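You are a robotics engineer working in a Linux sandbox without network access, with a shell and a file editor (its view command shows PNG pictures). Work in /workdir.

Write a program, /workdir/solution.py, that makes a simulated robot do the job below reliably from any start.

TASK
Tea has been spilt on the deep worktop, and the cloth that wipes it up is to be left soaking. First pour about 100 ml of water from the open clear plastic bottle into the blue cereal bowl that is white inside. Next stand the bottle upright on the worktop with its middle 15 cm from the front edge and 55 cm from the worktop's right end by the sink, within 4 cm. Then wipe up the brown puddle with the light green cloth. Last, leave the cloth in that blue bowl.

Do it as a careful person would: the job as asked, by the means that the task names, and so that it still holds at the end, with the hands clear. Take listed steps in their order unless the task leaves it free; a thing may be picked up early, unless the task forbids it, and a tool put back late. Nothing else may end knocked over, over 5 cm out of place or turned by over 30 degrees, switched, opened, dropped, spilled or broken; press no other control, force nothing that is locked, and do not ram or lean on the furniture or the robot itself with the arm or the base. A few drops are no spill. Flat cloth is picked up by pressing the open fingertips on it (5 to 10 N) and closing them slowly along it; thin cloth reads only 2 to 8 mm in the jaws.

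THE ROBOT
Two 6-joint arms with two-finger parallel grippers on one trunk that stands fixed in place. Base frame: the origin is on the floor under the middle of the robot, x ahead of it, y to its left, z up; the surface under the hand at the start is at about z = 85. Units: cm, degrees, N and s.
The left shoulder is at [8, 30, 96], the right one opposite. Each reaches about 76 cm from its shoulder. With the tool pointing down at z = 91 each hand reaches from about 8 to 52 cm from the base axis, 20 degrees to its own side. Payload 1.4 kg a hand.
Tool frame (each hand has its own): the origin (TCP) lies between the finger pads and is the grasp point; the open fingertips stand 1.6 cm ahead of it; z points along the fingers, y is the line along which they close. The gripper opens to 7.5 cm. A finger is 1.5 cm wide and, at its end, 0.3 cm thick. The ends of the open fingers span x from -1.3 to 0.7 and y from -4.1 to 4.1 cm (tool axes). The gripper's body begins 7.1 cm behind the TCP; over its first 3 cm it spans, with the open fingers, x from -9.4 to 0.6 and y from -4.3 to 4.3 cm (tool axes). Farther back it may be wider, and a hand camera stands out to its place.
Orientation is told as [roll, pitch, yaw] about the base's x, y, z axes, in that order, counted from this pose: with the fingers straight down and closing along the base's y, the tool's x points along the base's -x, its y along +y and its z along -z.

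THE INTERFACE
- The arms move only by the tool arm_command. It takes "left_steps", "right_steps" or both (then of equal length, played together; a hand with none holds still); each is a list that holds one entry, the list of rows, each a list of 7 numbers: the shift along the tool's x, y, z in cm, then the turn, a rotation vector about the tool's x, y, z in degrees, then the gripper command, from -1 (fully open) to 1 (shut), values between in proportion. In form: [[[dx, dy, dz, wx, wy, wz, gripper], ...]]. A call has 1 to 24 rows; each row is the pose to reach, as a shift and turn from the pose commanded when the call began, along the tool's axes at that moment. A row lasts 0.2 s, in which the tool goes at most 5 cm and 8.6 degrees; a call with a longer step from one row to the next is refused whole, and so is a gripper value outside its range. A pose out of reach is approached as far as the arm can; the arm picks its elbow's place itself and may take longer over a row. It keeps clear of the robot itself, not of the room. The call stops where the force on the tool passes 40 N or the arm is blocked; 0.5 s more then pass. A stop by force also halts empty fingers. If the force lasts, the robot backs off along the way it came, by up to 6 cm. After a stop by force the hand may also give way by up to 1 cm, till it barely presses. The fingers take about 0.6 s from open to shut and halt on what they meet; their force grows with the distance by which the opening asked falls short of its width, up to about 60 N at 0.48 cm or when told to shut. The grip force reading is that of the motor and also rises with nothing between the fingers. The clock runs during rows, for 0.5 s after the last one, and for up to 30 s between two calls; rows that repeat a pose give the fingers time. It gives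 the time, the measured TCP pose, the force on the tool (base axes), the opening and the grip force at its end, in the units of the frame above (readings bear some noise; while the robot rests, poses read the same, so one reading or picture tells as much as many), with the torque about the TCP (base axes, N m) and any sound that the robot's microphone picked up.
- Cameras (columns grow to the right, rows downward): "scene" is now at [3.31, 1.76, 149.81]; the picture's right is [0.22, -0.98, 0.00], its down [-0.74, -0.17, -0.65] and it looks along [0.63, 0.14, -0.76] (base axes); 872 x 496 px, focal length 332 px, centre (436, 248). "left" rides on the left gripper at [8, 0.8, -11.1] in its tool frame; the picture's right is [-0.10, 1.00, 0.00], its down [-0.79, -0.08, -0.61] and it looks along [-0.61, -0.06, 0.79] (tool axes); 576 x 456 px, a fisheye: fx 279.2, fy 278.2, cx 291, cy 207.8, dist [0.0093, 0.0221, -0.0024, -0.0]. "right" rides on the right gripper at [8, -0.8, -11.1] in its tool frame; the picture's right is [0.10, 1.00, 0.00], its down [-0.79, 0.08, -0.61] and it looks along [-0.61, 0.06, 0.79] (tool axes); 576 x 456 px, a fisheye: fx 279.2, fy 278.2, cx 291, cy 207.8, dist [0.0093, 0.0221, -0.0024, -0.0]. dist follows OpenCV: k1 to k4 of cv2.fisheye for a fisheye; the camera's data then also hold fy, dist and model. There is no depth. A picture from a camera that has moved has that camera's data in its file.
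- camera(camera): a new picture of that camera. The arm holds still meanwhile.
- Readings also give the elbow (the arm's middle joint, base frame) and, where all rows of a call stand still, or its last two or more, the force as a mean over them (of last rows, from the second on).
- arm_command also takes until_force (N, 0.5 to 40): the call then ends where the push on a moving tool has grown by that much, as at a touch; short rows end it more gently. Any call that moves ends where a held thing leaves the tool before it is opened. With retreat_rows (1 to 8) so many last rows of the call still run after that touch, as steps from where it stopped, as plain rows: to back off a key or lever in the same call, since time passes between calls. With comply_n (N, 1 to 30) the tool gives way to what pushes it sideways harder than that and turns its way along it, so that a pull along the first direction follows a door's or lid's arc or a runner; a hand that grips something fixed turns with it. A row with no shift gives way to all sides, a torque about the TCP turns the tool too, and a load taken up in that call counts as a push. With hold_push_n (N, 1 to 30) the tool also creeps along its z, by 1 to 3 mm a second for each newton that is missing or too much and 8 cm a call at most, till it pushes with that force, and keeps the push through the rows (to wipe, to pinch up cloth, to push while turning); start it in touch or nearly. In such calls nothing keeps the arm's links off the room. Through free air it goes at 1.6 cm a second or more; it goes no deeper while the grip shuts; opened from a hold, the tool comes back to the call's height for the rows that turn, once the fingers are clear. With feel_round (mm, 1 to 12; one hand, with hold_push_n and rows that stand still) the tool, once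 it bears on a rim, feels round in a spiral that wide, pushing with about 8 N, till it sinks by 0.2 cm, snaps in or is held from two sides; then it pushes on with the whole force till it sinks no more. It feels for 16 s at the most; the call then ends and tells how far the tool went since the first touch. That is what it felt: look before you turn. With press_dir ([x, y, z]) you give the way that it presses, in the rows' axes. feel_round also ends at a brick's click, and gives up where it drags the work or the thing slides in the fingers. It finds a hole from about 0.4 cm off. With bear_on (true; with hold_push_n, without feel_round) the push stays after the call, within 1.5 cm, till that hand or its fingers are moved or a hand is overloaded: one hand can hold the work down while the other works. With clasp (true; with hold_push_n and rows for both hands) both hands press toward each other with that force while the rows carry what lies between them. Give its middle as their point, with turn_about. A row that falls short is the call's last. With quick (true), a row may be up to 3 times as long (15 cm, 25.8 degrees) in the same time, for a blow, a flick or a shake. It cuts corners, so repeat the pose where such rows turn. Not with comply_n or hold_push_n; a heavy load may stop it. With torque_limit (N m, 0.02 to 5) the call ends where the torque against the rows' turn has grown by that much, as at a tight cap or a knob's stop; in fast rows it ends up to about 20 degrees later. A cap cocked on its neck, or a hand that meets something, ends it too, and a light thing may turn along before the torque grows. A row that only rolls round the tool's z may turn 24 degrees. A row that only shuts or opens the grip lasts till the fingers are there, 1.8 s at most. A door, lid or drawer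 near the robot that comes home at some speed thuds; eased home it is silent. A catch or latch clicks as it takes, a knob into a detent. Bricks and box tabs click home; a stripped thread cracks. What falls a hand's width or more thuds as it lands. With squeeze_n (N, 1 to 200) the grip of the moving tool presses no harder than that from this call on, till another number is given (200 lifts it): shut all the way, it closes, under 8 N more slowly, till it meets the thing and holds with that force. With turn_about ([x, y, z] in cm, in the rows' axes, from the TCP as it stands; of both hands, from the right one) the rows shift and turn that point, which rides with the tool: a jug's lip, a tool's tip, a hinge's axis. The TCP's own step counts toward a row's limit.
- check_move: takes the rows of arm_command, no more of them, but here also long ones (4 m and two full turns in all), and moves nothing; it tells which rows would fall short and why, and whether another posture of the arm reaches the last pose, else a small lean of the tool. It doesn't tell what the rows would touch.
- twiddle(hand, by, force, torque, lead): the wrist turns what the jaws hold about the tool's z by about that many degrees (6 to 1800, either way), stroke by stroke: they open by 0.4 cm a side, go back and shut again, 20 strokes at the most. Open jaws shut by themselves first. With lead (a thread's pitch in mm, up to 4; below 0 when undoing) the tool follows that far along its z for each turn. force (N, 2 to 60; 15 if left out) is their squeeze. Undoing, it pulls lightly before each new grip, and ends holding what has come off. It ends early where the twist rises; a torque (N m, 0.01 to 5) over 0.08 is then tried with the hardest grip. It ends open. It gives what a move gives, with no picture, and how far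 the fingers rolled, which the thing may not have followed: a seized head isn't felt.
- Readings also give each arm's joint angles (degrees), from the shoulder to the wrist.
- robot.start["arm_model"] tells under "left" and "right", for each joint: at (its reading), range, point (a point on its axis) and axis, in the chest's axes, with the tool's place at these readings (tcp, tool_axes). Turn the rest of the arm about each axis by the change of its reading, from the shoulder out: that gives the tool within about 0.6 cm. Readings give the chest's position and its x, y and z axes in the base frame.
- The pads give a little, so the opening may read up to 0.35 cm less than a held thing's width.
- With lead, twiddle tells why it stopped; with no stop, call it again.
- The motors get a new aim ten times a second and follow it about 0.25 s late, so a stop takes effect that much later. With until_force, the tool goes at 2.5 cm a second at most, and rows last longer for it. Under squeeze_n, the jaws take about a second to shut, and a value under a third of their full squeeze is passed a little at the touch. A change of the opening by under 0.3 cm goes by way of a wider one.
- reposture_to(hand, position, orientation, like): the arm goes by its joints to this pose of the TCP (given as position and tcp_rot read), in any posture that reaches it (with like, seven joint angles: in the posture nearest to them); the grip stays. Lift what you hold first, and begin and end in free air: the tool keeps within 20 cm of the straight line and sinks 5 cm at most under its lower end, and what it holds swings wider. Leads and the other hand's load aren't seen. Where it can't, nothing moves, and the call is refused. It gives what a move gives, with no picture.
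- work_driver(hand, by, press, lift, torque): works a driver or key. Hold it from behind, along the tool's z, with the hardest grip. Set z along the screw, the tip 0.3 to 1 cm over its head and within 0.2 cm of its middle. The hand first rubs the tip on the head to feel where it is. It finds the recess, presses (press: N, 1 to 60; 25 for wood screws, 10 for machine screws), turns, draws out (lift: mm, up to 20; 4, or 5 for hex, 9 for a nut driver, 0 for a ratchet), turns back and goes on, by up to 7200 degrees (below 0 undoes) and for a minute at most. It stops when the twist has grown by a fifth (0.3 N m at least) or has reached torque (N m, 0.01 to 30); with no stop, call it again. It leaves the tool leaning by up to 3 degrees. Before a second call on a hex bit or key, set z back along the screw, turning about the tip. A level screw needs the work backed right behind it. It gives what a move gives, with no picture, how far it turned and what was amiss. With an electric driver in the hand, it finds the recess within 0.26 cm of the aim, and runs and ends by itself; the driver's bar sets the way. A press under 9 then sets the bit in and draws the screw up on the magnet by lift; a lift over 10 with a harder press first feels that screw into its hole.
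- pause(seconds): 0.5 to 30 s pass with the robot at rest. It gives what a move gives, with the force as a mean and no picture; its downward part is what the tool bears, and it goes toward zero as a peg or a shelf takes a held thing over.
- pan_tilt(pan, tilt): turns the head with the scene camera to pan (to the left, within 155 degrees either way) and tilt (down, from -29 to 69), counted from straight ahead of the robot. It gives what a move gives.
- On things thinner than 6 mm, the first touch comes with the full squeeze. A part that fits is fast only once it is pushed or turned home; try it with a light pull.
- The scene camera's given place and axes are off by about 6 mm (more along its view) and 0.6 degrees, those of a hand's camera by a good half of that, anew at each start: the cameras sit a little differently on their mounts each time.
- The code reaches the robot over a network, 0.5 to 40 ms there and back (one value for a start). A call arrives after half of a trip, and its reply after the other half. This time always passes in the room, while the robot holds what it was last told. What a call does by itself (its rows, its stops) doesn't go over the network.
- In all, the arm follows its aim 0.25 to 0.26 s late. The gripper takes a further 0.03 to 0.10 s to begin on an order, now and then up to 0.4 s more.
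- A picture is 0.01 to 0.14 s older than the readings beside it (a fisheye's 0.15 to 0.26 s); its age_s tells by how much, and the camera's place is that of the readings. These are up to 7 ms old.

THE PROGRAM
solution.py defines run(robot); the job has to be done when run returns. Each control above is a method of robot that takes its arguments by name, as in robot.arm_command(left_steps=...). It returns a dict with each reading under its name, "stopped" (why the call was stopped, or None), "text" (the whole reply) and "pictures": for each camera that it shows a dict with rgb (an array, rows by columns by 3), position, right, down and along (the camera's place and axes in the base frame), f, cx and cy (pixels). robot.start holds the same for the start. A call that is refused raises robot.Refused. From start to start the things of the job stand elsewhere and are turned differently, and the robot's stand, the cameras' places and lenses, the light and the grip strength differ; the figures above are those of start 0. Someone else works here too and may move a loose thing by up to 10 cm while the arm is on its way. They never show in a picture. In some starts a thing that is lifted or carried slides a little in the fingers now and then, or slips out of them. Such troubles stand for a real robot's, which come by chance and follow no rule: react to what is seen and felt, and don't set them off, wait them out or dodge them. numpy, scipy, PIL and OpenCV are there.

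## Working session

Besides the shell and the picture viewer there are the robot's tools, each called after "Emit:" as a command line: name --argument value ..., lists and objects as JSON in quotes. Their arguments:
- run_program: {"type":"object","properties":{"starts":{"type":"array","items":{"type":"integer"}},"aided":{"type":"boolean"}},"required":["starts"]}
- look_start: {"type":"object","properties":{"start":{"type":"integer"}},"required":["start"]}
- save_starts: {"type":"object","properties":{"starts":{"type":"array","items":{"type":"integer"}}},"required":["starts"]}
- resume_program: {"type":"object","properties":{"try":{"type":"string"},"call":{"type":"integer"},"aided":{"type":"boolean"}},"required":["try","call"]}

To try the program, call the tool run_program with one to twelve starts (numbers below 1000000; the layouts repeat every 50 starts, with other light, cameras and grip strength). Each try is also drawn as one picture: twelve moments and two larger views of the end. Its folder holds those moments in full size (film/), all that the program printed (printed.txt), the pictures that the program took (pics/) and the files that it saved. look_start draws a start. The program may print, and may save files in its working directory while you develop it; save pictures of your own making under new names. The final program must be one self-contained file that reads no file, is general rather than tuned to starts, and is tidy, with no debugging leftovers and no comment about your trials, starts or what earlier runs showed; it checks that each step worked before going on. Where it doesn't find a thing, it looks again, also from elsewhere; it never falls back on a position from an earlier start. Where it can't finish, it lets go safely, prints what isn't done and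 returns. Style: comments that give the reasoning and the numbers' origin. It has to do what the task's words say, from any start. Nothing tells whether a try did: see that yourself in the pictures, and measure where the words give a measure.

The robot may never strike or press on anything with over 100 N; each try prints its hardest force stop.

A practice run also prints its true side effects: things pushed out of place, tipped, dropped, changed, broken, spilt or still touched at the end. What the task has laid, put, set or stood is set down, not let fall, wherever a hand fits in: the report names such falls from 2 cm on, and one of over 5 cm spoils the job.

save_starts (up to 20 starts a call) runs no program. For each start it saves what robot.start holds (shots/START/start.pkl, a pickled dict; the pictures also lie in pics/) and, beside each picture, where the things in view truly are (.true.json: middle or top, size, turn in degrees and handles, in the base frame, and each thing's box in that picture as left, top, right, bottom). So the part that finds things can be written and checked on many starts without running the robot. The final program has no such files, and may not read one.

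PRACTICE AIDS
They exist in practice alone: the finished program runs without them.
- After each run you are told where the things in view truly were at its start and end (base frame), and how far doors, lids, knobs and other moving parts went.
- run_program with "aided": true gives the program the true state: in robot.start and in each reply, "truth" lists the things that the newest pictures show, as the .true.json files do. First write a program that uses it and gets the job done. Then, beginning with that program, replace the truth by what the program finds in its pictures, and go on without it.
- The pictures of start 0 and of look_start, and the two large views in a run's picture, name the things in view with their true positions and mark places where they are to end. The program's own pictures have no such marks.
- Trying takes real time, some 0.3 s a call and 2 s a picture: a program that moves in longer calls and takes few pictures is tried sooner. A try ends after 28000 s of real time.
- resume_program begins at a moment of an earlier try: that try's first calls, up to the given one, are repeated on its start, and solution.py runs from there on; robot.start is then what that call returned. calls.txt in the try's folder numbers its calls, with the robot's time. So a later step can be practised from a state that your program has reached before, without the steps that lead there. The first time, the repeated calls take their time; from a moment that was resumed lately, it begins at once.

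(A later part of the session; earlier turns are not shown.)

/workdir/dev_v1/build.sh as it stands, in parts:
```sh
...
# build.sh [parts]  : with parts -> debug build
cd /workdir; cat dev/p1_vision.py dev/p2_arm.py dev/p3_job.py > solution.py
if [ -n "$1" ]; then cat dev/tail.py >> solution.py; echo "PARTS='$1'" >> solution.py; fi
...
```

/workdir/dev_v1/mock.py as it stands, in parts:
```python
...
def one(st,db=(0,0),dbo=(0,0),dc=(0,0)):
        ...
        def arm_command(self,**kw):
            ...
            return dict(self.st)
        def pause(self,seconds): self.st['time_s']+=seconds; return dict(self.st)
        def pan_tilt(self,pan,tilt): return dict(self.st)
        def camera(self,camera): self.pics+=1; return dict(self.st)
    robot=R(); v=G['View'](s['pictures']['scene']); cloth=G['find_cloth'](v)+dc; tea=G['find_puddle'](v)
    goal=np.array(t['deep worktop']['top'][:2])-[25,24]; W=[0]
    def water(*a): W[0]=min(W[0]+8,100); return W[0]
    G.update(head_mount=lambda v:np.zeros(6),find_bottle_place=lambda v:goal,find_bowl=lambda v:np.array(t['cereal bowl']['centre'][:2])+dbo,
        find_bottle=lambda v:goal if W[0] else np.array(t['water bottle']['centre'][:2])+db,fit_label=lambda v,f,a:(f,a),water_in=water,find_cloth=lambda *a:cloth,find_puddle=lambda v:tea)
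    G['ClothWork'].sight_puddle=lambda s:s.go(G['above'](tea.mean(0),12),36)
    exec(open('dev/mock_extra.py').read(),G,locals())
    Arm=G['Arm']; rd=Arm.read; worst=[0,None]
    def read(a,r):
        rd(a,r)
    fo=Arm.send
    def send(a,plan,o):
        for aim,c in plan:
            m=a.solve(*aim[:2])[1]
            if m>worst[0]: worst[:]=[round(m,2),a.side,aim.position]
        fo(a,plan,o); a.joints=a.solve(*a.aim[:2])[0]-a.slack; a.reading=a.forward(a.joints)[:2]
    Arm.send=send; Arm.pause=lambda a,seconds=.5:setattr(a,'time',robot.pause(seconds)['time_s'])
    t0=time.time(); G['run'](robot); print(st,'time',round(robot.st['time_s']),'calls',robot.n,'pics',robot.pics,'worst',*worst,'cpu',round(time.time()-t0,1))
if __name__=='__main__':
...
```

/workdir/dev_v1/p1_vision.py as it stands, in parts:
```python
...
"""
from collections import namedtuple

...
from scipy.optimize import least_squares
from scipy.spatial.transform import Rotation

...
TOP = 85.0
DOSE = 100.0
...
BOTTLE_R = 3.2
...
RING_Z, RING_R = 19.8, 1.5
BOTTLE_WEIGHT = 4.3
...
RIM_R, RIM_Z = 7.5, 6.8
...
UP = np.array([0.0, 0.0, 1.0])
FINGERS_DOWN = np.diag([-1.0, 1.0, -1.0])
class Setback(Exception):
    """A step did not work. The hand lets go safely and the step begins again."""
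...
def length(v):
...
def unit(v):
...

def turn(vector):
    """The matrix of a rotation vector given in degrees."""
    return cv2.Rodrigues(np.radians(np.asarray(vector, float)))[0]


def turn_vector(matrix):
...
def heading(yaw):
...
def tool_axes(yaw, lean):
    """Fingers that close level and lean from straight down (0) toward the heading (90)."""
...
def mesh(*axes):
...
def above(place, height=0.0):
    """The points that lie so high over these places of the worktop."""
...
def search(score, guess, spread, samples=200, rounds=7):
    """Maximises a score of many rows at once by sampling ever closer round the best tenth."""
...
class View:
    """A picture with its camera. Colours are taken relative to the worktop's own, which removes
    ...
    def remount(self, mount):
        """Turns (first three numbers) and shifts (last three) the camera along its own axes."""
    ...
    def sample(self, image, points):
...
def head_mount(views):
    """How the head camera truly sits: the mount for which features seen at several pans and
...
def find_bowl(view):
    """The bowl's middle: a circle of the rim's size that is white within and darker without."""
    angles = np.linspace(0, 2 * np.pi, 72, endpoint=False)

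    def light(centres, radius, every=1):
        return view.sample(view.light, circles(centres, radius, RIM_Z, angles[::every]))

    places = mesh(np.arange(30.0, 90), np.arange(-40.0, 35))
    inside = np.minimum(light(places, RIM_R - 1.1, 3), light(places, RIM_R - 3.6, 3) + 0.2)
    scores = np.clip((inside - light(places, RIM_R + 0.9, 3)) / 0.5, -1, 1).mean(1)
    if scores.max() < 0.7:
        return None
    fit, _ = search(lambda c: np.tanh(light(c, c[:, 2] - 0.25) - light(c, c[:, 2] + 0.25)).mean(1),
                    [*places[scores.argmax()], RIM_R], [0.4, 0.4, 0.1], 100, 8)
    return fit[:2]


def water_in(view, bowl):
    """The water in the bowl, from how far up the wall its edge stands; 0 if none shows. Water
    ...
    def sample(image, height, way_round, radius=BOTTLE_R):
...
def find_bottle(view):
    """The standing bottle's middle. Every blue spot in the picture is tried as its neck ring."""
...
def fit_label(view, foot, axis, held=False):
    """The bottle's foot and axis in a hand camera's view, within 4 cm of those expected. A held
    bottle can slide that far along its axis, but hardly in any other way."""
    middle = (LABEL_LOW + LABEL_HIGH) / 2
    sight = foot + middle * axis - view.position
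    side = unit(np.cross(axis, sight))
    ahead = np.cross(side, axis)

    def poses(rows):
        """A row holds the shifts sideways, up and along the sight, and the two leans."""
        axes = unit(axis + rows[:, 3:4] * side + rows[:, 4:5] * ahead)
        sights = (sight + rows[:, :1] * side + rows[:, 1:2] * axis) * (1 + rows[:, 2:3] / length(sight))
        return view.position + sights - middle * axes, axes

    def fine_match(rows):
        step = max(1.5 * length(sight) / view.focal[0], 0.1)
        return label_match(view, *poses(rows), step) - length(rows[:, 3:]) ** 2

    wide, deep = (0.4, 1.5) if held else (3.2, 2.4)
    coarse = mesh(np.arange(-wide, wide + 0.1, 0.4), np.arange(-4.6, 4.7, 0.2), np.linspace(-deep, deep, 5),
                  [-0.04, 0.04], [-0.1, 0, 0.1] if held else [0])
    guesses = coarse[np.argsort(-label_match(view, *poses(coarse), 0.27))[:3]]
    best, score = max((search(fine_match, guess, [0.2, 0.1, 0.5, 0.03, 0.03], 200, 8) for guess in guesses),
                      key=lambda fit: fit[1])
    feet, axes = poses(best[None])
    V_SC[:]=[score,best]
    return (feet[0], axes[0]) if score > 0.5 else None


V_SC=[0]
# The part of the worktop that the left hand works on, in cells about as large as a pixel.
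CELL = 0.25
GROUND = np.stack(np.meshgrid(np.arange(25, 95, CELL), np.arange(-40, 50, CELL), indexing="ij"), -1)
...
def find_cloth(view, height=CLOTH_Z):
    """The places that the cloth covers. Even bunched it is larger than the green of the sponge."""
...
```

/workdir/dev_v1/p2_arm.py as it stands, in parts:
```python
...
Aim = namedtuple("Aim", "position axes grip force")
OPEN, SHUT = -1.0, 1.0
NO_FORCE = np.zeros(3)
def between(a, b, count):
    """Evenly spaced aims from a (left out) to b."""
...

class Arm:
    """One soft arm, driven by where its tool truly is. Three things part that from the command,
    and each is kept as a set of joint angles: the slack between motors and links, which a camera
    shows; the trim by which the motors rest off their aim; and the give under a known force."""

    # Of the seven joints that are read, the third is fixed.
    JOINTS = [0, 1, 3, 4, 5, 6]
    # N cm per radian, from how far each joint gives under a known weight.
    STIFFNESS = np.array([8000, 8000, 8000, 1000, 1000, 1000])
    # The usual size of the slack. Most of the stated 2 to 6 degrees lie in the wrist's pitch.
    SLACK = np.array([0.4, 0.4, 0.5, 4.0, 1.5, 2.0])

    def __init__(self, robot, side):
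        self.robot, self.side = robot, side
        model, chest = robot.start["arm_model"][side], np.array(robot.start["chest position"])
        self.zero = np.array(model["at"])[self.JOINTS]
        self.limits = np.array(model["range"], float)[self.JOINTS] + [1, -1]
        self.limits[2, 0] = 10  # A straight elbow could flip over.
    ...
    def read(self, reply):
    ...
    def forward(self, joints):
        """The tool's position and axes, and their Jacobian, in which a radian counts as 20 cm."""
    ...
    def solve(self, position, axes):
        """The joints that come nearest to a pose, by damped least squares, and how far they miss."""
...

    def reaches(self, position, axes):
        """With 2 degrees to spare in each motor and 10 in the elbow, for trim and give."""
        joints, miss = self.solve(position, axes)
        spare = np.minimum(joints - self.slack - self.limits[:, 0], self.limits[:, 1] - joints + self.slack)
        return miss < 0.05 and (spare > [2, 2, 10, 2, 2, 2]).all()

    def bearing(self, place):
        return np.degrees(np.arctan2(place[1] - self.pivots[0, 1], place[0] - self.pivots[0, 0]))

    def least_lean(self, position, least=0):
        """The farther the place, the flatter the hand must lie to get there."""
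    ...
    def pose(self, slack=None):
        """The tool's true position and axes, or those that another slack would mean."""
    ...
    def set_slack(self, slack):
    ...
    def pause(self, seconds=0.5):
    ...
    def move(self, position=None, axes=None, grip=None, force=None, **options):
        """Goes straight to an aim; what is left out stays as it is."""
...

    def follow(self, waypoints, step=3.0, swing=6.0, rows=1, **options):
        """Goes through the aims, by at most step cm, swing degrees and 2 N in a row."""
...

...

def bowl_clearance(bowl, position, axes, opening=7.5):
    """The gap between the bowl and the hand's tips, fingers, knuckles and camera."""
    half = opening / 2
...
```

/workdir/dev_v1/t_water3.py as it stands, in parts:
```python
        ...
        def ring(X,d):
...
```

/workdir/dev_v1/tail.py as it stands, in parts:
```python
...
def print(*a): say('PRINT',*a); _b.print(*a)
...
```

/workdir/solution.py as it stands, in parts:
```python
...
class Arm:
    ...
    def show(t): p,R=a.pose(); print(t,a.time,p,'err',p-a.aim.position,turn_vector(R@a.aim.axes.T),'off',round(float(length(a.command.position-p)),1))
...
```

View /workdir/pics/v.png

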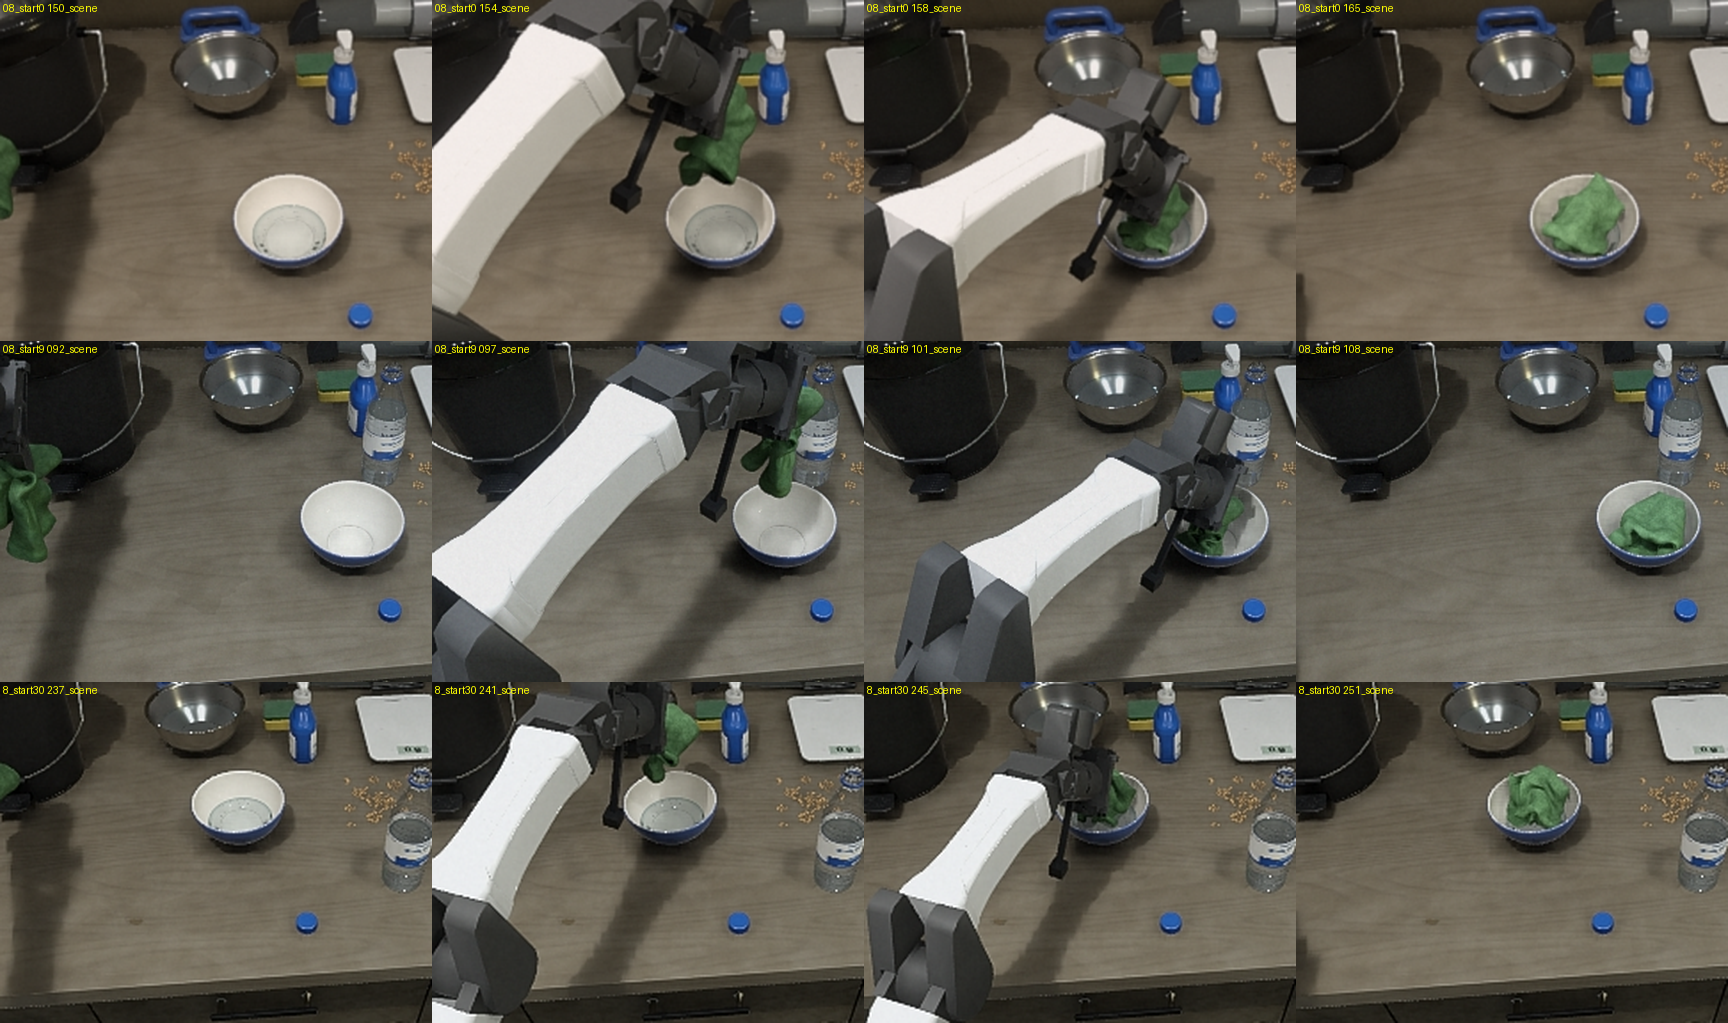

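```bash
cd /workdir && python3 - <<'E'
import re
def sub(f,a,b,n=1):
    s=open(f).read(); assert s.count(a)>=1,(f,a); open(f,'w').write(s.replace(a,b))
f='dev/p1_vision.py'
sub(f,"    V_SC[:]=[score,best]\n    return (feet[0], axes[0]) if score > 0.5 else None","    return (feet[0], axes[0]) if score > 0.6 else None")
sub(f,"V_SC=[0]\n","")
sub(f,"from scipy.spatial.transform","from scipy.spatial import KDTree\nfrom scipy.spatial.transform")
sub(f,"def turn(vector):",'''def gaps(places, others):
    """How far each place is from the nearest of the others."""
    return KDTree(others).query(places)[0]


def turn(vector):''')
sub(f,"if scores.max() < 0.7:","if scores.max() < 0.75:")
s=open(f).read()
s+='''

def tea_left(view, puddle):
    """The places in and round the puddle that still show a third of the tea's tint."""
    near = GROUND[length(GROUND - puddle.mean(0)) < 12]
    near = near[gaps(near, puddle) < 2]
    return near[view.sample(view.tint, above(near)) < -0.15]


def hem_height(view, tcp):
    """How high the hanging cloth's lowest corner is. Seen from above, it errs on the low side."""
    heights = np.arange(0, tcp[2] - TOP, 0.5)
    across = np.arange(-9, 9, 0.5)[:, None] * unit(np.cross(UP, tcp - view.position))
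    green = view.sample(view.green, above(tcp, heights)[:, None] + across) > 0.12
    return heights[green.sum(1) > 1].min(initial=heights[-1])
'''
open(f,'w').write(s)

f='dev/p2_arm.py'
s=open(f).read()
a=s.index("    def reaches("); b=s.index("    def bearing(")
s=s[:a]+'''    def reaches(self, position, axes):
        """With 2 degrees to spare in each motor, and the elbow bent by 32 or more: a straighter arm
        turns a light push on its joints into a hard one along its length."""
        joints, miss = self.solve(position, axes)
        motors = joints - self.slack
        spare = np.minimum(motors - self.limits[:, 0], self.limits[:, 1] - motors)
        return miss < 0.05 and spare.min() > 2 and motors[2] > 32

'''+s[b:]
s=s.replace('''    SLACK = np.array([0.4, 0.4, 0.5, 4.0, 1.5, 2.0])
''','''    SLACK = np.array([0.4, 0.4, 0.5, 4.0, 1.5, 2.0])
    # An arm at rest some 8 cm from its command counts as blocked, and friction takes up to 2 of them.
    MOST_LEAD = 6.0
''')
a=s.index("    def follow("); b=s.index("def bowl_clearance(")
s=s[:a]+'''    def command_for(self, aim):
        joints = self.solve(aim.position, aim.axes)[0]
        jacobian = self.forward(joints)[2][:3]
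        lead = np.radians(self.trim) + jacobian.T @ aim.force / self.STIFFNESS
        lead /= max(1, length(jacobian @ lead) / self.MOST_LEAD)
        motors = np.clip(joints - self.slack + np.degrees(lead), *self.limits.T)
        return Aim(*self.forward(motors)[:2], aim.grip, aim.force)

    def follow(self, waypoints, step=3.0, swing=6.0, rows=1, **options):
        """Goes through the aims, by at most step cm, swing degrees and 2 N in a row."""
        aims = [self.aim]
        for b in waypoints:
            a = aims[-1]
            aims += between(a, b, max(rows, row_count(a, b, step, swing) + length(b.force - a.force) / 2))
        plan = [(self.aim, self.command)]
        for aim in aims[1:]:
            # A row over 5 cm or 8.6 degrees would be refused.
            a, b = plan[-1][1], self.command_for(aim)
            plan += [(aim, command) for command in between(a, b, max(1, row_count(a, b, 4.8, 8.3)))]
        for first in range(1, len(plan), 24):
            self.send(plan[first:first + 24], options)

    def send(self, plan, options):
        origin, back = self.command.position, self.command.axes.T
        rows = [np.r_[back @ (c.position - origin), turn_vector(back @ c.axes), np.clip(c.grip, -1, 1)].tolist()
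                for _, c in plan]
        reply = self.robot.arm_command(**{self.side + "_steps": [rows]}, **options)
        self.read(reply)
        self.aim, self.command = plan[-1]
        if reply["stopped"]:
            self.stay(bearing=self.aim.force[2] > 0 and "left the tool" not in reply["stopped"])
            raise Setback(reply["stopped"])

    def stay(self, bearing):
        """Rows count from the commanded pose, which after a stop is one that no reading gives.
        So the arm is told outright to stay where it is, and to go on bearing its load if it has one."""
        self.aim = Aim(*self.pose(), self.aim.grip, self.aim.force if bearing else NO_FORCE)
        self.command = Aim(*self.reading, *self.aim[2:])
        command = self.command_for(self.aim)
        angles = Rotation.from_matrix(command.axes @ FINGERS_DOWN).as_euler("xyz", degrees=True)
        self.read(self.robot.reposture_to(hand=self.side, position=command.position.tolist(),
                                          orientation=angles.tolist(), like=np.insert(self.joints, 2, 0).tolist()))
        self.command = command

    def settle(self, tolerance):
        """Adds what the motors fall short by to their trim, till the tool is where it should be.
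        Only four fifths are added, as a joint that breaks free of its friction goes a little far."""
        for _ in range(2):
            if (length(self.pose()[0] - self.aim.position) > tolerance
                    and length(self.command.position - self.reading[0]) < self.MOST_LEAD):
                short = self.solve(*self.aim[:2])[0] - self.slack - self.joints
                self.trim = np.clip(self.trim + 0.8 * short, -3, 3)
                self.move(rows=2)


'''+s[b:]
s=s.replace('''class Arm:''','''def row_count(a, b, step, swing):
    return max(length(b.position - a.position) / step, length(turn_vector(a.axes.T @ b.axes)) / swing)


class Arm:''')
s=s.replace("self.stay(bearing=","self.stay(loaded=").replace("def stay(self, bearing)","def stay(self, loaded)").replace("if bearing else","if loaded else")
open(f,'w').write(s)
E
cat > dev/p3_job.py <<'E'


# ---------------------------------------------------------------------------------------------
# The job
# ---------------------------------------------------------------------------------------------

class Head:
    """The head camera, with the pan and tilt of each way that it looks."""

    WORK, RIGHT, LEFT, HIGH = (-5, 48), (-45, 45), (25, 45), (-5, 25)

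    def __init__(self, robot):
        self.robot, self.gaze, self.mount = robot, None, np.zeros(6)
        self.cast = View(robot.start["pictures"]["scene"]).cast

    def calibrate(self):
        self.mount = head_mount([self.look(g) for g in (self.LEFT, self.HIGH, self.WORK, self.RIGHT)])

    def look(self, gaze=WORK):
        if gaze != self.gaze:
            self.robot.pan_tilt(pan=gaze[0], tilt=gaze[1])
            self.gaze = gaze
        return View(self.robot.camera(camera="scene")["pictures"]["scene"], self.cast).remount(self.mount)

    def locate(self, finder, name, gazes=(WORK, RIGHT, LEFT)):
        for gaze in gazes:
            found = finder(self.look(gaze))
            if found is not None:
                return found
        raise Setback(f"the {name} is not to be seen")


class BottleWork:
    """The right hand's part: take the bottle, pour, stand it on its place."""

    # The jaws take the label, a little over the water's centre of weight.
    GRIP_Z = 9.5
    # Steeper, the hand would meet the neck; flatter, the camera under it would meet the worktop.
    LEANS = (70, 74, 78)
    # The carried bottle's lowest point passes over the bowl and over the mug, which is 9.5 cm high.
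    CARRY_Z = 10.5
    # By the bottle's shape, its water reaches the lip at 76 degrees of tilt at the earliest, and
    # each degree more lets out about 20 ml.
    DRY_TILT, FIRST_TILT, LAST_TILT = 62, 76, 90

    def __init__(self, arm, head):
        self.arm, self.head = arm, head
        self.place = None
        self.poured, self.dosed, self.stood = 0.0, False, False
        self.hold = None  # The held bottle's grip point and axis, in tool axes.
        self.sides = cycle([0, -12, 12])  # Each new approach sees the bottle from another side.

    def undone(self):
        return ([f"pouring {DOSE:.0f} ml (the bowl shows {self.poured:.0f})"] * (not self.dosed)
                + ["standing the bottle on its place"] * (not self.stood))

    def do(self):
        if self.place is None:
            self.place = self.head.locate(find_bottle_place, "worktop's corner",
                                          (Head.RIGHT, (-55, 40), (-35, 55)))
        if self.dosed and self.on_its_place():
            return
        self.take()
        if not self.dosed:
            self.pour()
        self.stand()
        self.withdraw()
        if not self.on_its_place():
            raise Setback("the bottle does not stand on its place")

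    def on_its_place(self):
        """Of the 4 cm allowed, 1.5 are kept for the camera's error."""
        self.stood = False
        self.stood = length(self.head.locate(find_bottle, "bottle") - self.place) < 2.5
        return self.stood

    def let_go(self):
        arm = self.arm
        if self.holding():
            self.stand()
        elif arm.aim.grip != OPEN:
            # A bottle that has slid through the jaws may hang by its neck ring.
            arm.move(above(arm.aim.position, min(arm.aim.position[2] - TOP, RING_Z - 2)), force=NO_FORCE, step=1)
            arm.move(grip=OPEN, rows=3)
        self.withdraw()

    def park(self, yaw):
        """Drawn back and raised, so that the head sees past the hand."""
        self.arm.move(above(self.arm.pivots[0] + 30 * heading(yaw), 14), tool_axes(yaw, self.LEANS[0]), swing=8)

    def withdraw(self):
        """Straight back till the fingers are clear of the bottle, then up and off to the right.
        Leaning so, the hand comes no nearer to its shoulder than 27 cm."""
        arm = self.arm
        self.hold = None
        ahead = unit(arm.aim.axes[:, 2] * [1, 1, 0])
        room = length((arm.aim.position - arm.pivots[0])[:2]) - 27
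        arm.move(arm.aim.position - np.clip(room, 0, 18) * ahead + 1.5 * UP, step=2)
        self.park(-30)

    def holding(self):
        """The jaws read 0.5 cm under the body's width; on the neck or on nothing they read under 3."""
        return self.hold is not None and 4.8 < self.arm.width < 6.9

    def way_in(self, bottle, bowl, aside):
        """The heading nearest to the one wished for on which the hand stays 2 cm off the bowl, or
        as far off as it can, and the least lean that reaches."""
        arm, grip, best = self.arm, above(bottle, self.GRIP_Z), (0, None, None)
        for yaw in arm.bearing(bottle) + np.array(sorted(range(-40, 41, 4), key=lambda a: abs(a - aside))):
            for lean in self.LEANS:
                axes = tool_axes(yaw, lean)
                gap = min(2, *(bowl_clearance(bowl, grip - d * heading(yaw), axes) for d in range(0, 19, 2)))
                if gap > best[0] and arm.reaches(grip - 0.7 * heading(yaw), axes):
                    best = gap, yaw, lean
        if best[1] is None:
            raise Setback("there is no free way to the bottle")
        return best[1:]

    def sight_bottle(self, bottle):
        """The standing bottle's grip point by the hand camera. It is known to stand upright on
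        the worktop, so whatever the picture says against that is put down to the arm's slack."""
        arm = self.arm
        seen = fit_label(arm.look(), above(bottle), UP)
        if seen is None:
            raise Setback("the hand's camera does not show the bottle where it stood")
        position, axes = arm.pose()
        own_grip, own_axis = axes.T @ (seen[0] + self.GRIP_Z * seen[1] - position), axes.T @ seen[1]

        def misfit(slack):
            """Each part is divided by how well it is known."""
            position, axes = arm.pose(slack)
            off = position + axes @ own_grip - above(bottle, self.GRIP_Z)
            return np.r_[np.tanh(off[:2] / 0.8), off[2] / 0.15, (axes @ own_axis)[:2] / 0.035, slack / Arm.SLACK]

        slack = least_squares(misfit, np.zeros(6), diff_step=1e-3).x
        position, axes = arm.pose(slack)
        grip = position + axes @ own_grip
        # Head and hand disagree by up to 2.5 cm through the errors of their cameras alone.
        if length(grip[:2] - bottle) > 3.5:
            raise Setback("the bottle is no longer where it stood")
        arm.set_slack(slack)
        return grip

    def take(self):
        arm, aside = self.arm, next(self.sides)
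        bottle, bowl = self.head.locate(find_bottle, "bottle"), self.head.locate(find_bowl, "bowl")
        # The first halt is so far off that a bottle moved by 10 cm meanwhile is not met.
        for _ in range(4):
            yaw, lean = self.way_in(bottle, bowl, aside)
            gap = min(16, length(bottle - arm.pivots[0, :2]) - 26)
            arm.move(above(bottle, self.GRIP_Z + 3) - gap * heading(yaw), tool_axes(yaw, lean))
            now = find_bottle(self.head.look())
            if now is None or length(now - bottle) < 1.5:
                break
            bottle = now
        # The open jaws leave 0.5 cm on each side, so the aim is renewed twice on the way in.
        for gap in (8, 4.5, 0):
            grip = self.sight_bottle(bottle)
            arm.move(grip - gap * heading(yaw), tool_axes(yaw, lean), step=1.5)
            arm.settle(0.35)
        arm.move(grip=SHUT, squeeze_n=40)
        self.hold = np.zeros(3), arm.pose()[1].T @ UP
        self.check_hold()
        arm.move(arm.aim.position + UP, force=self.weight(), rows=5)
        arm.move(arm.aim.position + 3 * UP, step=0.8)
        self.check_hold()
        arm.follow([self.holding_at(grip - 3 * heading(yaw), yaw)], step=1.5)

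    def weight(self):
        return (BOTTLE_WEIGHT - self.poured * 0.0098) * UP

    def check_hold(self):
        """Makes sure that the bottle is in the jaws, and notes how it sits there now."""
        view = self.arm.look()
        if not self.holding():
            raise Setback("the bottle is not in the jaws")
        position, axes = self.arm.pose()
        axis = axes @ self.hold[1]
        seen = fit_label(view, position + axes @ self.hold[0] - self.GRIP_Z * axis, axis, held=True)
        if seen is not None:
            self.hold = axes.T @ (seen[0] + self.GRIP_Z * seen[1] - position), axes.T @ seen[1]

    def holding_at(self, place, yaw, tilt=0, height=None):
        """The aim that has the grip point over a place and the bottle tilted to the left about
        the heading. It is at carrying height unless told, and then never under 16 cm, since the
        gripper's body swings over the bowl's rim."""
        if height is None:
            a = np.radians(tilt)
            height = max(16, self.CARRY_Z + self.GRIP_Z * np.cos(a) + BOTTLE_R * np.sin(a))
        axes = tool_axes(yaw, self.LEANS[0])
        axes = turn(-tilt * heading(yaw)) @ turn(np.degrees(np.cross(axes @ self.hold[1], UP))) @ axes
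        return Aim(above(place, height) - axes @ self.hold[0], axes, SHUT, self.weight())

    def pouring_stand(self, bowl):
        """Where the grip point goes, and the heading. The mouth is 11.8 cm from the grip, so from
        14 cm away the stream falls just short of the middle. For a far bowl the heading turns to
        the right, which brings the grip nearer: beyond 67 cm the loaded arm sags by over MOST_LEAD."""
        arm = self.arm
        for farthest in (67, 70, 73):
            for yaw in arm.bearing(bowl) - np.arange(0, 41, 10):
                place = above(bowl) - 14 * heading(yaw + 90)
                if (length((place - arm.pivots[0])[:2]) < farthest
                        and all(arm.reaches(*self.holding_at(place, yaw, t)[:2]) for t in (self.FIRST_TILT, 85))):
                    return place, yaw
        raise Setback("the bowl is out of reach")

    def pour(self):
        arm, tilt = self.arm, self.FIRST_TILT
        for _ in range(4):
            bowl = self.head.locate(find_bowl, "bowl")
            place, yaw = self.pouring_stand(bowl)
            # Upright, the hand reaches 4 cm less far than on its side.
            way = [(place - 4 * (1 - t / self.DRY_TILT) * heading(yaw), yaw, t) for t in (0, 20, 40, self.DRY_TILT)]
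            arm.follow([self.holding_at(*way[0])], step=2, swing=4)
            arm.follow([self.holding_at(*pose) for pose in way[1:]], swing=5)
            for _ in range(3):
                self.check_hold()
                now = find_bowl(self.head.look())
                if self.dosed or self.hangs_low() or now is None or length(now - bowl) > 1.5:
                    break
                tilt = self.dose(now, place, yaw, tilt)
            arm.follow([self.holding_at(*pose) for pose in way[::-1]])
            if self.dosed:
                return
            if self.hangs_low():
                raise Setback("the bottle has slid too far down in the jaws to pour with")
        raise Setback(f"the bowl shows only {self.poured:.0f} ml")

    def hangs_low(self):
        """The body begins to narrow 4.5 cm over the grip point."""
        return self.hold[0] @ self.hold[1] < -2.8

    def dose(self, bowl, place, yaw, tilt):
        """Tilts on in small steps while the head watches the water rise, and tilts back when it is
        about to reach the dose. Returns the tilt from which to go on, should that be needed."""
        arm, levels, stepped, blind = self.arm, [], 0, 0
        arm.follow([self.holding_at(place, yaw, self.FIRST_TILT - 6)], step=1, swing=3)
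        arm.settle(1.0)
        arm.follow([self.holding_at(place, yaw, tilt)], swing=1.5)
        # Once the water's edge stays lost from sight, pouring on would be blind.
        while tilt < self.LAST_TILT and blind < 3 and len(levels) < 80:
            water = water_in(self.head.look(), bowl)
            blind = blind + 1 if water < self.poured - 25 else 0
            self.poured = max(self.poured, water)
            levels.append((arm.time, self.poured))
            then, less = levels[-3:][0]
            flow = min((self.poured - less) / max(arm.time - then, 1), 25)
            # A second's flow is in the air or still follows once the arm is told to end it.
            if self.poured + max(flow, 4) > DOSE:
                break
            # At a steady tilt the flow dies away over some 3.5 s; a step takes 1.5 s to show.
            lacking = DOSE + 5 - self.poured - 3.5 * flow
            if lacking > 8 and not blind and (not self.poured or arm.time > stepped + 1.5):
                tilt += min(lacking / 35, 1)
                arm.follow([self.holding_at(place, yaw, tilt)], rows=3)
                stepped = arm.time
            else:
                arm.pause()
        arm.follow([self.holding_at(place, yaw, self.DRY_TILT)], swing=5)
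        self.poured = water_in(self.head.look(), bowl) or self.poured
        self.dosed = self.poured > DOSE - 10
        return tilt - 1

    def stand(self):
        arm = self.arm
        here, yaw = arm.aim.position, arm.bearing(self.place)
        if length(here[:2] - self.place) > 3:
            arm.follow([self.holding_at(here, arm.bearing(here)), self.holding_at(self.place, yaw)], step=2, swing=4)
        self.check_hold()
        arm.follow([self.holding_at(self.place, yaw, height=self.GRIP_Z + 3)], step=1.5)
        arm.settle(0.6)
        self.check_hold()
        arm.follow([self.holding_at(self.place, yaw, height=self.GRIP_Z)], step=0.6)
        # The hand goes from bearing the bottle to pressing on it lightly. If it sinks by that,
        # the foot was not yet on the worktop.
        for _ in range(3):
            arm.move(force=-1.0 * UP, rows=5)
            sunk = arm.aim.position[2] - arm.pose()[0][2]
            if sunk < 1:
                break
            arm.move(arm.aim.position - sunk * UP, step=0.6)
        arm.move(force=NO_FORCE)
        self.hold = None
        arm.move(grip=OPEN, rows=3)


class ClothWork:
    """The left hand's part: pinch the cloth, wipe up the tea, lay the cloth in the bowl."""

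    # The TCP's height when the fingertips press the folded cloth on the worktop.
    TOUCH_Z = 2.4
    # Beyond this lean the camera comes within 2 cm of the worktop.
    MOST_LEAN = 50
    # Pinched in its middle, the folded cloth hangs 11 cm down, and it has to clear the bowl's rim.
    CARRY_Z = 22

    def __init__(self, arm, head):
        self.arm, self.head = arm, head
        self.puddle = self.tea = self.bowl = None
        self.passes, self.soaking = 0, False

    def undone(self):
        return ["wiping up the tea"] * (not self.wiped()) + ["leaving the cloth in the bowl"] * (not self.soaking)

    def do(self):
        if self.soaks():
            return
        if self.puddle is None:
            self.puddle = self.tea = self.head.locate(find_puddle, "puddle")
        self.pinch()
        self.wipe()
        self.soak()
        if not self.soaks():
            raise Setback("the cloth does not lie in the bowl")

    def wiped(self):
        return self.tea is not None and len(self.tea) < 2

    def soaks(self):
        """The cloth fills the bowl nearly to the rim, so its middle has little room to be off."""
        cloth = find_cloth(self.head.look(), RIM_Z - 1) if self.passes else None
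        self.soaking = cloth is not None and length(cloth.mean(0) - self.bowl) < 4.5
        return self.soaking

    def let_go(self):
        """A cloth in the air is laid down first, where the puddle was: that place is free."""
        arm = self.arm
        if self.holding() and arm.aim.position[2] > TOP + 10:
            self.go(above(self.puddle.mean(0), self.CARRY_Z), 30, step=2)
            self.go(above(self.puddle.mean(0), self.TOUCH_Z + 1), 24, step=1.5)
        self.release()

    def release(self):
        """Two thirds open, the fingers free the cloth and still fit in the bowl."""
        arm = self.arm
        arm.move(force=NO_FORCE, grip=min(arm.aim.grip, -0.3), rows=4)
        self.go(above(arm.aim.position, 16), 30, step=1.5)
        self.park()

    def park(self):
        """Drawn back and to the left, so that the head sees past the hand."""
        self.arm.move(above(self.arm.pivots[0] + 30 * heading(20), 13), tool_axes(20, 15), OPEN, swing=8)

    def at(self, position, least_lean, force=NO_FORCE):
        """The aim with the fingers straight out from the shoulder and as steep as reach allows."""
        axes = tool_axes(self.arm.bearing(position), self.arm.least_lean(position, least_lean))
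        return Aim(position, axes, self.arm.aim.grip, force)

    def go(self, position, least_lean, **options):
        self.arm.follow([self.at(position, least_lean)], **options)

    def holding(self):
        """Empty jaws read 0, and the thinnest cloth 0.2 cm."""
        return self.arm.aim.grip == SHUT and self.arm.width > 0.12

    def check_hold(self):
        if not self.holding():
            raise Setback("the cloth is not in the jaws")

    def sight_puddle(self):
        """Finds the arm's slack: the one with which its camera sees the puddle, which is flat and
        cannot be moved, where the head sees it."""
        arm, middle = self.arm, self.puddle.mean(0)
        self.go(above(middle, 12), 36)
        view = arm.look()
        position, axes = arm.pose()
        brown = np.clip(-view.tint / 0.4, 0, 1)
        around = middle + mesh(np.arange(-8, 8, 0.5), np.arange(-8, 8, 0.5))
        off = gaps(around, self.puddle)
        inside, outside = above(self.puddle[::4]), above(around[(off > CELL) & (off < 2)])

        def match(slacks):
            poses = [arm.pose(slack) for slack in slacks]
            within, without = (view.sample(brown, np.array([position + (points - p) @ a @ axes.T for p, a in poses]))
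                               for points in (inside, outside))
            return within.mean(1) - without.mean(1) - 0.02 * length(slacks / Arm.SLACK) ** 2

        slack, score = search(match, np.zeros(6), Arm.SLACK, 250, 8)
        if score > 0.3:
            arm.set_slack(slack)

    def pinch_aim(self, cloth):
        """The pinch nearest to the cloth's middle that is in reach and keeps the hand off the bowl.
        The leaning fingertips land about 1 cm ahead of the TCP."""
        arm, middle = self.arm, cloth.mean(0)
        shifts = mesh(np.arange(-6, 6.1, 0.75), np.arange(-6, 6.1, 0.75))
        places = middle + shifts[np.argsort(length(shifts))]
        for place in places[gaps(places, cloth) < CELL]:
            yaw = arm.bearing(place)
            spot = above(place, self.TOUCH_Z) - heading(yaw)
            if arm.reaches(spot, tool_axes(yaw, self.MOST_LEAN)):
                lean = min(arm.least_lean(spot, 16) + 4, self.MOST_LEAN)
                if bowl_clearance(self.bowl, spot, tool_axes(yaw, lean)) > 1:
                    return spot, yaw, lean
        raise Setback("the cloth is out of reach")

    def pinch(self):
        arm = self.arm
        cloth, self.bowl = self.head.locate(find_cloth, "cloth"), self.head.locate(find_bowl, "bowl")
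        if not self.passes and not arm.slack.any():
            self.sight_puddle()
        spot, yaw, lean = self.pinch_aim(cloth)
        arm.follow([self.at(spot + 10 * UP - 8 * heading(yaw), lean), self.at(spot + 5 * UP - 2 * heading(yaw), lean)])
        # The hand now hides part of the cloth, but none of it should show where none lay.
        seen = find_cloth(self.head.look())
        if seen is not None and gaps(seen, cloth).max() > 2:
            raise Setback("the cloth is no longer where it lay")
        self.go(spot + 2 * UP, lean, step=1.5)
        # The task gives 5 to 10 N, and a slow closing.
        arm.move(spot, tool_axes(yaw, lean), force=-8 * UP, step=1)
        arm.move(grip=SHUT, rows=12, squeeze_n=200)
        self.check_hold()

    def strokes(self):
        """Strokes from side to side that work toward the robot 3 cm apart, and then away from it
        in between. The pinched cloth cleans some 3 cm round a point 2 cm beyond the TCP, and the
        dragged tips trail their aim by 2.5 cm. Each further pass takes in 1 cm more all round."""
        low, high = self.tea.min(0) - [1.5, 2.5] - self.passes, self.tea.max(0) + [-2, 2.5] + self.passes
        lines = np.linspace(high[0], low[0], 2 * int(np.ceil((high[0] - low[0]) / 3.2)) + 1)
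        ends = [high[1], low[1]]
        places = np.array([[x, y] for i, x in enumerate([*lines[::2], *lines[-2::-2]]) for y in ends[::(-1) ** i]])
        # The shut hand is 6 cm wide at the height of the bowl's rim.
        off = places - self.bowl
        return self.bowl + unit(off) * np.maximum(length(off), RIM_R + 3)[:, None]

    def wipe(self):
        """After each pass the cloth is drawn aside, so that the head sees what is left."""
        arm = self.arm
        while not self.wiped() and self.passes < 4:
            arm.follow([self.at(above(place, self.TOUCH_Z), 24, -6 * UP) for place in self.strokes()], step=1.8)
            self.go(above(self.puddle.mean(0) + [0, 18], self.TOUCH_Z + 1.5), 24, step=2)
            self.check_hold()
            self.passes += 1
            self.tea = tea_left(self.head.look(), self.puddle)
            self.bowl = self.head.locate(find_bowl, "bowl")

    def over_bowl(self, height):
        """The cloth hangs 1 cm or more beyond the TCP, which may stay up to 4 cm short of the middle."""
        for short in (1, 2, 3, 4):
            aim = self.at(above(self.bowl, height) - short * heading(self.arm.bearing(self.bowl)), 30)
            if self.arm.reaches(aim.position, aim.axes):
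                return aim
        raise Setback("the bowl is out of reach")

    def carry_to_bowl(self):
        arm, aside = self.arm, self.arm.aim.position
        self.go(above(aside, self.CARRY_Z), 30, step=2)
        # A cloth that has come unfolded hangs lower.
        height = self.CARRY_Z + 1.5 * max(0, RIM_Z - hem_height(self.head.look(), arm.pose()[0]))
        for _ in range(3):
            self.go(above(aside, height), 30, step=2)
            self.check_hold()
            self.bowl = self.head.locate(find_bowl, "bowl")
            arm.follow([self.over_bowl(height)], step=2)
            now = find_bowl(self.head.look())
            if now is not None and length(now - self.bowl) < 1.5:
                return

    def soak(self):
        self.carry_to_bowl()
        self.check_hold()
        # As deep as the leaning fingers clear the near rim and the camera clears the worktop.
        for height in np.arange(5, 11, 0.5):
            aim = self.over_bowl(height)
            lean = np.arccos(-aim.axes[2, 2])
            to_rim = RIM_R - length(aim.position[:2] - self.bowl)
            camera = aim.position + aim.axes @ [8, 0, -11.1]
            if height + to_rim / np.tan(lean) > RIM_Z + 2 and camera[2] > TOP + 4:
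                break
        self.arm.follow([aim], step=1.2)
        self.release()


def attempt(robot, work):
    """Does one hand's part. After a setback the hand lets go, and takes up what is still undone."""
    def succeeds(step):
        try:
            step()
        except (Setback, robot.Refused) as setback:
            print(f"Setback: {setback}.")
            return False
        return True

    for _ in range(6):
        if succeeds(work.do):
            return True
        if not any(succeeds(work.let_go) for _ in range(4)):
            break
    return False


def run(robot):
    head, left, right = Head(robot), Arm(robot, "left"), Arm(robot, "right")
    bottle, cloth = BottleWork(right, head), ClothWork(left, head)
    # The fingers begin 2 cm over the worktop, so they rise before they swing.
    for arm in (left, right):
        arm.move(arm.aim.position + [-6, 0, 5], step=4)
    bottle.park(2)
    cloth.park()
    head.calibrate()
    # The bottle comes up a second time only to make sure that it still stands on its place.
    for work in (bottle, cloth, bottle):
        if not attempt(robot, work):
            break
    undone = bottle.undone() + cloth.undone()
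    print("Not done: " + "; ".join(undone) + "." if undone else f"Done, with {bottle.poured:.0f} ml in the bowl.")
E
sed -i 's/^from collections import namedtuple/from collections import namedtuple\nfrom itertools import cycle/' dev/p1_vision.py
python3 - <<'E'
f='/workdir/dev/mock.py'; s=open(f).read()
s=s.replace("fit_label=lambda v,f,a:(f,a)","fit_label=lambda v,f,a,held=0:(f,a),tea_left=lambda v,p:p[:0],hem_height=lambda v,p:10")
s=s.replace("find_cloth=lambda *a:cloth,","find_cloth=lambda v,h=0:cloth if not h else G['find_bowl'](v)[None],")
s=s.replace("worst=[0,None]","worst=[0,None]; info={}")
s=s.replace("    Arm.send=send;","""    def tap(c,n,fmt):
        f=getattr(G[c],n)
        def g(s,*a):
            r=f(s,*a); info[n]=fmt(s,r,*a); return r
        setattr(G[c],n,g)
    tap('BottleWork','way_in',lambda s,r,b,*a:(round(r[0]-s.arm.bearing(b)),r[1]))
    tap('BottleWork','pouring_stand',lambda s,r,b:(round(r[1]-s.arm.bearing(b)),round(np.linalg.norm((r[0]-s.arm.pivots[0])[:2]))))
    tap('ClothWork','pinch_aim',lambda s,r,c:(round(float(np.linalg.norm(r[0][:2]-c.mean(0))),1),r[2]))
    tap('ClothWork','strokes',lambda s,r:len(r)//2)
    tap('ClothWork','over_bowl',lambda s,r,h:(float(h),round(np.linalg.norm(r.position[:2]-s.bowl)),round(np.degrees(np.arccos(-r.axes[2,2])))))
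    Arm.send=send;""")
s=s.replace("'cpu',round(time.time()-t0,1))","'cpu',round(time.time()-t0,1),*info.values())")
open(f,'w').write(s)
E
cat dev/mock_extra.py; python3 dev/mock.py
```

```text
Done, with 96 ml in the bowl.
0 time 99 calls 44 pics 44 worst 0.01 right [ 35.75 -29.1   98.39] cpu 1.0 (0, 70) (0, 55) (1.0, 30) 7 (5.0, 1, 30)
Done, with 96 ml in the bowl.
1 time 101 calls 44 pics 44 worst 0.01 right [ 35.73 -29.07  98.38] cpu 1.2 (0, 70) (0, 59) (1.0, 44) 7 (5.0, 1, 46)
Done, with 96 ml in the bowl.
2 time 101 calls 44 pics 44 worst 0.01 right [ 35.73 -29.09  98.38] cpu 1.1 (0, 70) (0, 61) (1.0, 42) 7 (5.0, 1, 40)
Done, with 96 ml in the bowl.
3 time 101 calls 44 pics 44 worst 0.01 right [ 35.73 -29.08  98.39] cpu 1.7 (0, 70) (0, 67) (2.0, 50) 7 (7.5, 1, 68)
Done, with 96 ml in the bowl.
4 time 102 calls 44 pics 44 worst 0.01 right [ 26.9  -29.76  94.71] cpu 1.0 (0, 70) (0, 52) (1.0, 36) 7 (5.0, 1, 34)
Done, with 96 ml in the bowl.
5 time 101 calls 44 pics 44 worst 0.01 right [ 35.76 -29.03  98.38] cpu 1.1 (0, 70) (0, 62) (1.0, 40) 7 (5.0, 1, 34)
Done, with 96 ml in the bowl.
6 time 99 calls 44 pics 44 worst 0.01 right [ 27.11 -29.96  94.67] cpu 1.0 (0, 70) (0, 53) (1.0, 32) 7 (5.0, 1, 30)
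Done, with 96 ml in the bowl.
7 time 100 calls 44 pics 44 worst 0.01 right [ 47.04 -23.72  96.  ] cpu 1.0 (0, 70) (0, 61) (1.0, 28) 7 (5.0, 1, 30)
Done, with 96 ml in the bowl.
8 time 100 calls 44 pics 44 worst 0.01 right [ 27.13 -29.76  94.65] cpu 1.1 (0, 70) (0, 54) (1.0, 38) 7 (5.0, 1, 34)
Done, with 96 ml in the bowl.
9 time 102 calls 44 pics 44 worst 0.01 right [ 35.72 -29.11  98.4 ] cpu 1.2 (12, 78) (0, 54) (1.0, 48) 7 (5.0, 1, 42)
Done, with 96 ml in the bowl.
10 time 103 calls 44 pics 44 worst 0.01 right [ 35.75 -29.08  98.37] cpu 1.1 (0, 70) (0, 55) (1.0, 40) 7 (5.0, 1, 38)
Done, with 96 ml in the bowl.
11 time 101 calls 44 pics 44 worst 0.01 right [ 35.73 -29.09  98.38] cpu 1.2 (0, 70) (0, 59) (1.0, 50) 7 (5.0, 1, 44)
Done, with 96 ml in the bowl.
12 time 100 calls 44 pics 44 worst 0.01 right [ 35.75 -29.03  98.38] cpu 1.0 (0, 70) (0, 57) (1.0, 30) 7 (5.0, 1, 30)
Done, with 96 ml in the bowl.
13 time 100 calls 44 pics 44 worst 0.01 right [ 35.74 -29.08  98.39] cpu 1.1 (0, 70) (0, 60) (1.0, 44) 7 (5.0, 1, 38)
Done, with 96 ml in the bowl.
14 time 102 calls 44 pics 44 worst 0.01 right [ 35.72 -29.08  98.38] cpu 1.2 (0, 70) (0, 58) (1.0, 46) 7 (5.0, 1, 56)
Done, with 96 ml in the bowl.
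15 time 101 calls 44 pics 44 worst 0.01 right [ 35.74 -29.06  98.39] cpu 1.2 (0, 70) (0, 64) (1.0, 30) 7 (5.0, 1, 48)
Done, with 96 ml in the bowl.
16 time 100 calls 44 pics 44 worst 0.01 right [ 35.76 -29.07  98.39] cpu 1.1 (0, 70) (0, 60) (1.0, 32) 7 (5.0, 1, 34)
Done, with 96 ml in the bowl.
17 time 101 calls 44 pics 44 worst 0.01 right [ 35.74 -29.09  98.38] cpu 1.0 (0, 70) (0, 61) (1.0, 44) 7 (5.0, 1, 36)
Done, with 96 ml in the bowl.
18 time 100 calls 44 pics 44 worst 0.01 right [ 35.75 -29.08  98.39] cpu 1.0 (0, 70) (0, 56) (1.0, 46) 7 (5.0, 1, 32)
Done, with 96 ml in the bowl.
19 time 100 calls 44 pics 44 worst 0.01 right [ 26.91 -29.79  94.67] cpu 1.0 (0, 70) (0, 61) (1.0, 34) 7 (5.0, 1, 38)
Done, with 96 ml in the bowl.
20 time 100 calls 44 pics 44 worst 0.01 right [ 35.7  -29.1   98.38] cpu 1.0 (0, 70) (0, 59) (1.0, 40) 7 (5.0, 1, 30)
Done, with 96 ml in the bowl.
21 time 101 calls 44 pics 44 worst 0.01 right [ 35.76 -29.07  98.38] cpu 1.0 (0, 70) (0, 57) (1.0, 44) 7 (5.0, 1, 30)
Done, with 96 ml in the bowl.
22 time 95 calls 43 pics 44 worst 0.01 right [ 35.72 -29.11  98.38] cpu 0.9 (0, 70) (0, 56) (1.0, 40) 5 (5.0, 1, 30)
Done, with 96 ml in the bowl.
23 time 101 calls 44 pics 44 worst 0.01 right [ 35.73 -29.04  98.38] cpu 1.1 (0, 70) (0, 61) (1.0, 46) 7 (5.0, 1, 38)
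Done, with 96 ml in the bowl.
24 time 101 calls 44 pics 44 worst 0.01 left [34.02 35.16 95.8 ] cpu 1.1 (0, 70) (0, 59) (1.0, 44) 7 (5.0, 1, 52)
Done, with 96 ml in the bowl.
25 time 102 calls 44 pics 44 worst 0.01 right [ 35.7  -29.09  98.38] cpu 1.2 (0, 70) (0, 65) (1.0, 44) 7 (5.0, 1, 52)
Done, with 96 ml in the bowl.
26 time 101 calls 44 pics 44 worst 0.01 right [ 35.77 -29.1   98.38] cpu 1.1 (0, 70) (0, 59) (1.0, 40) 7 (5.0, 1, 32)
Done, with 96 ml in the bowl.
27 time 100 calls 44 pics 44 worst 0.01 right [ 35.71 -29.1   98.38] cpu 1.1 (0, 70) (0, 65) (1.0, 40) 7 (5.0, 1, 38)
Done, with 96 ml in the bowl.
28 time 99 calls 44 pics 44 worst 0.01 right [ 35.73 -29.05  98.38] cpu 1.0 (0, 70) (0, 59) (1.0, 32) 7 (5.0, 1, 30)
Done, with 96 ml in the bowl.
29 time 101 calls 44 pics 44 worst 0.01 right [ 35.74 -29.12  98.38] cpu 1.2 (0, 70) (-20, 66) (1.0, 50) 7 (5.0, 1, 50)
Done, with 96 ml in the bowl.
30 time 101 calls 44 pics 44 worst 0.01 right [ 35.73 -29.05  98.39] cpu 1.3 (0, 70) (-30, 65) (1.0, 50) 7 (5.0, 1, 50)
Done, with 96 ml in the bowl.
31 time 101 calls 44 pics 44 worst 0.01 right [ 35.75 -29.11  98.39] cpu 1.3 (0, 70) (0, 66) (2.0, 50) 7 (5.0, 1, 50)
Done, with 96 ml in the bowl.
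32 time 102 calls 44 pics 44 worst 0.01 right [ 35.73 -29.07  98.38] cpu 1.2 (0, 70) (0, 54) (1.0, 46) 7 (5.0, 1, 54)
Done, with 96 ml in the bowl.
33 time 101 calls 44 pics 44 worst 0.01 right [ 35.74 -29.1   98.39] cpu 1.2 (0, 70) (0, 63) (1.0, 50) 7 (5.0, 1, 40)
Done, with 96 ml in the bowl.
34 time 101 calls 44 pics 44 worst 0.01 right [ 35.73 -29.11  98.38] cpu 1.1 (0, 70) (0, 57) (1.0, 32) 7 (5.0, 1, 34)
Done, with 96 ml in the bowl.
35 time 100 calls 44 pics 44 worst 0.01 right [ 35.72 -29.04  98.38] cpu 1.1 (0, 70) (0, 63) (1.0, 40) 7 (5.0, 1, 36)
Done, with 96 ml in the bowl.
36 time 101 calls 44 pics 44 worst 0.01 right [ 35.74 -29.08  98.41] cpu 1.2 (0, 70) (0, 64) (1.0, 50) 7 (5.0, 1, 44)
Done, with 96 ml in the bowl.
37 time 102 calls 44 pics 44 worst 0.01 right [ 35.74 -29.08  98.38] cpu 1.4 (0, 70) (0, 62) (3.2, 50) 7 (5.0, 1, 44)
```

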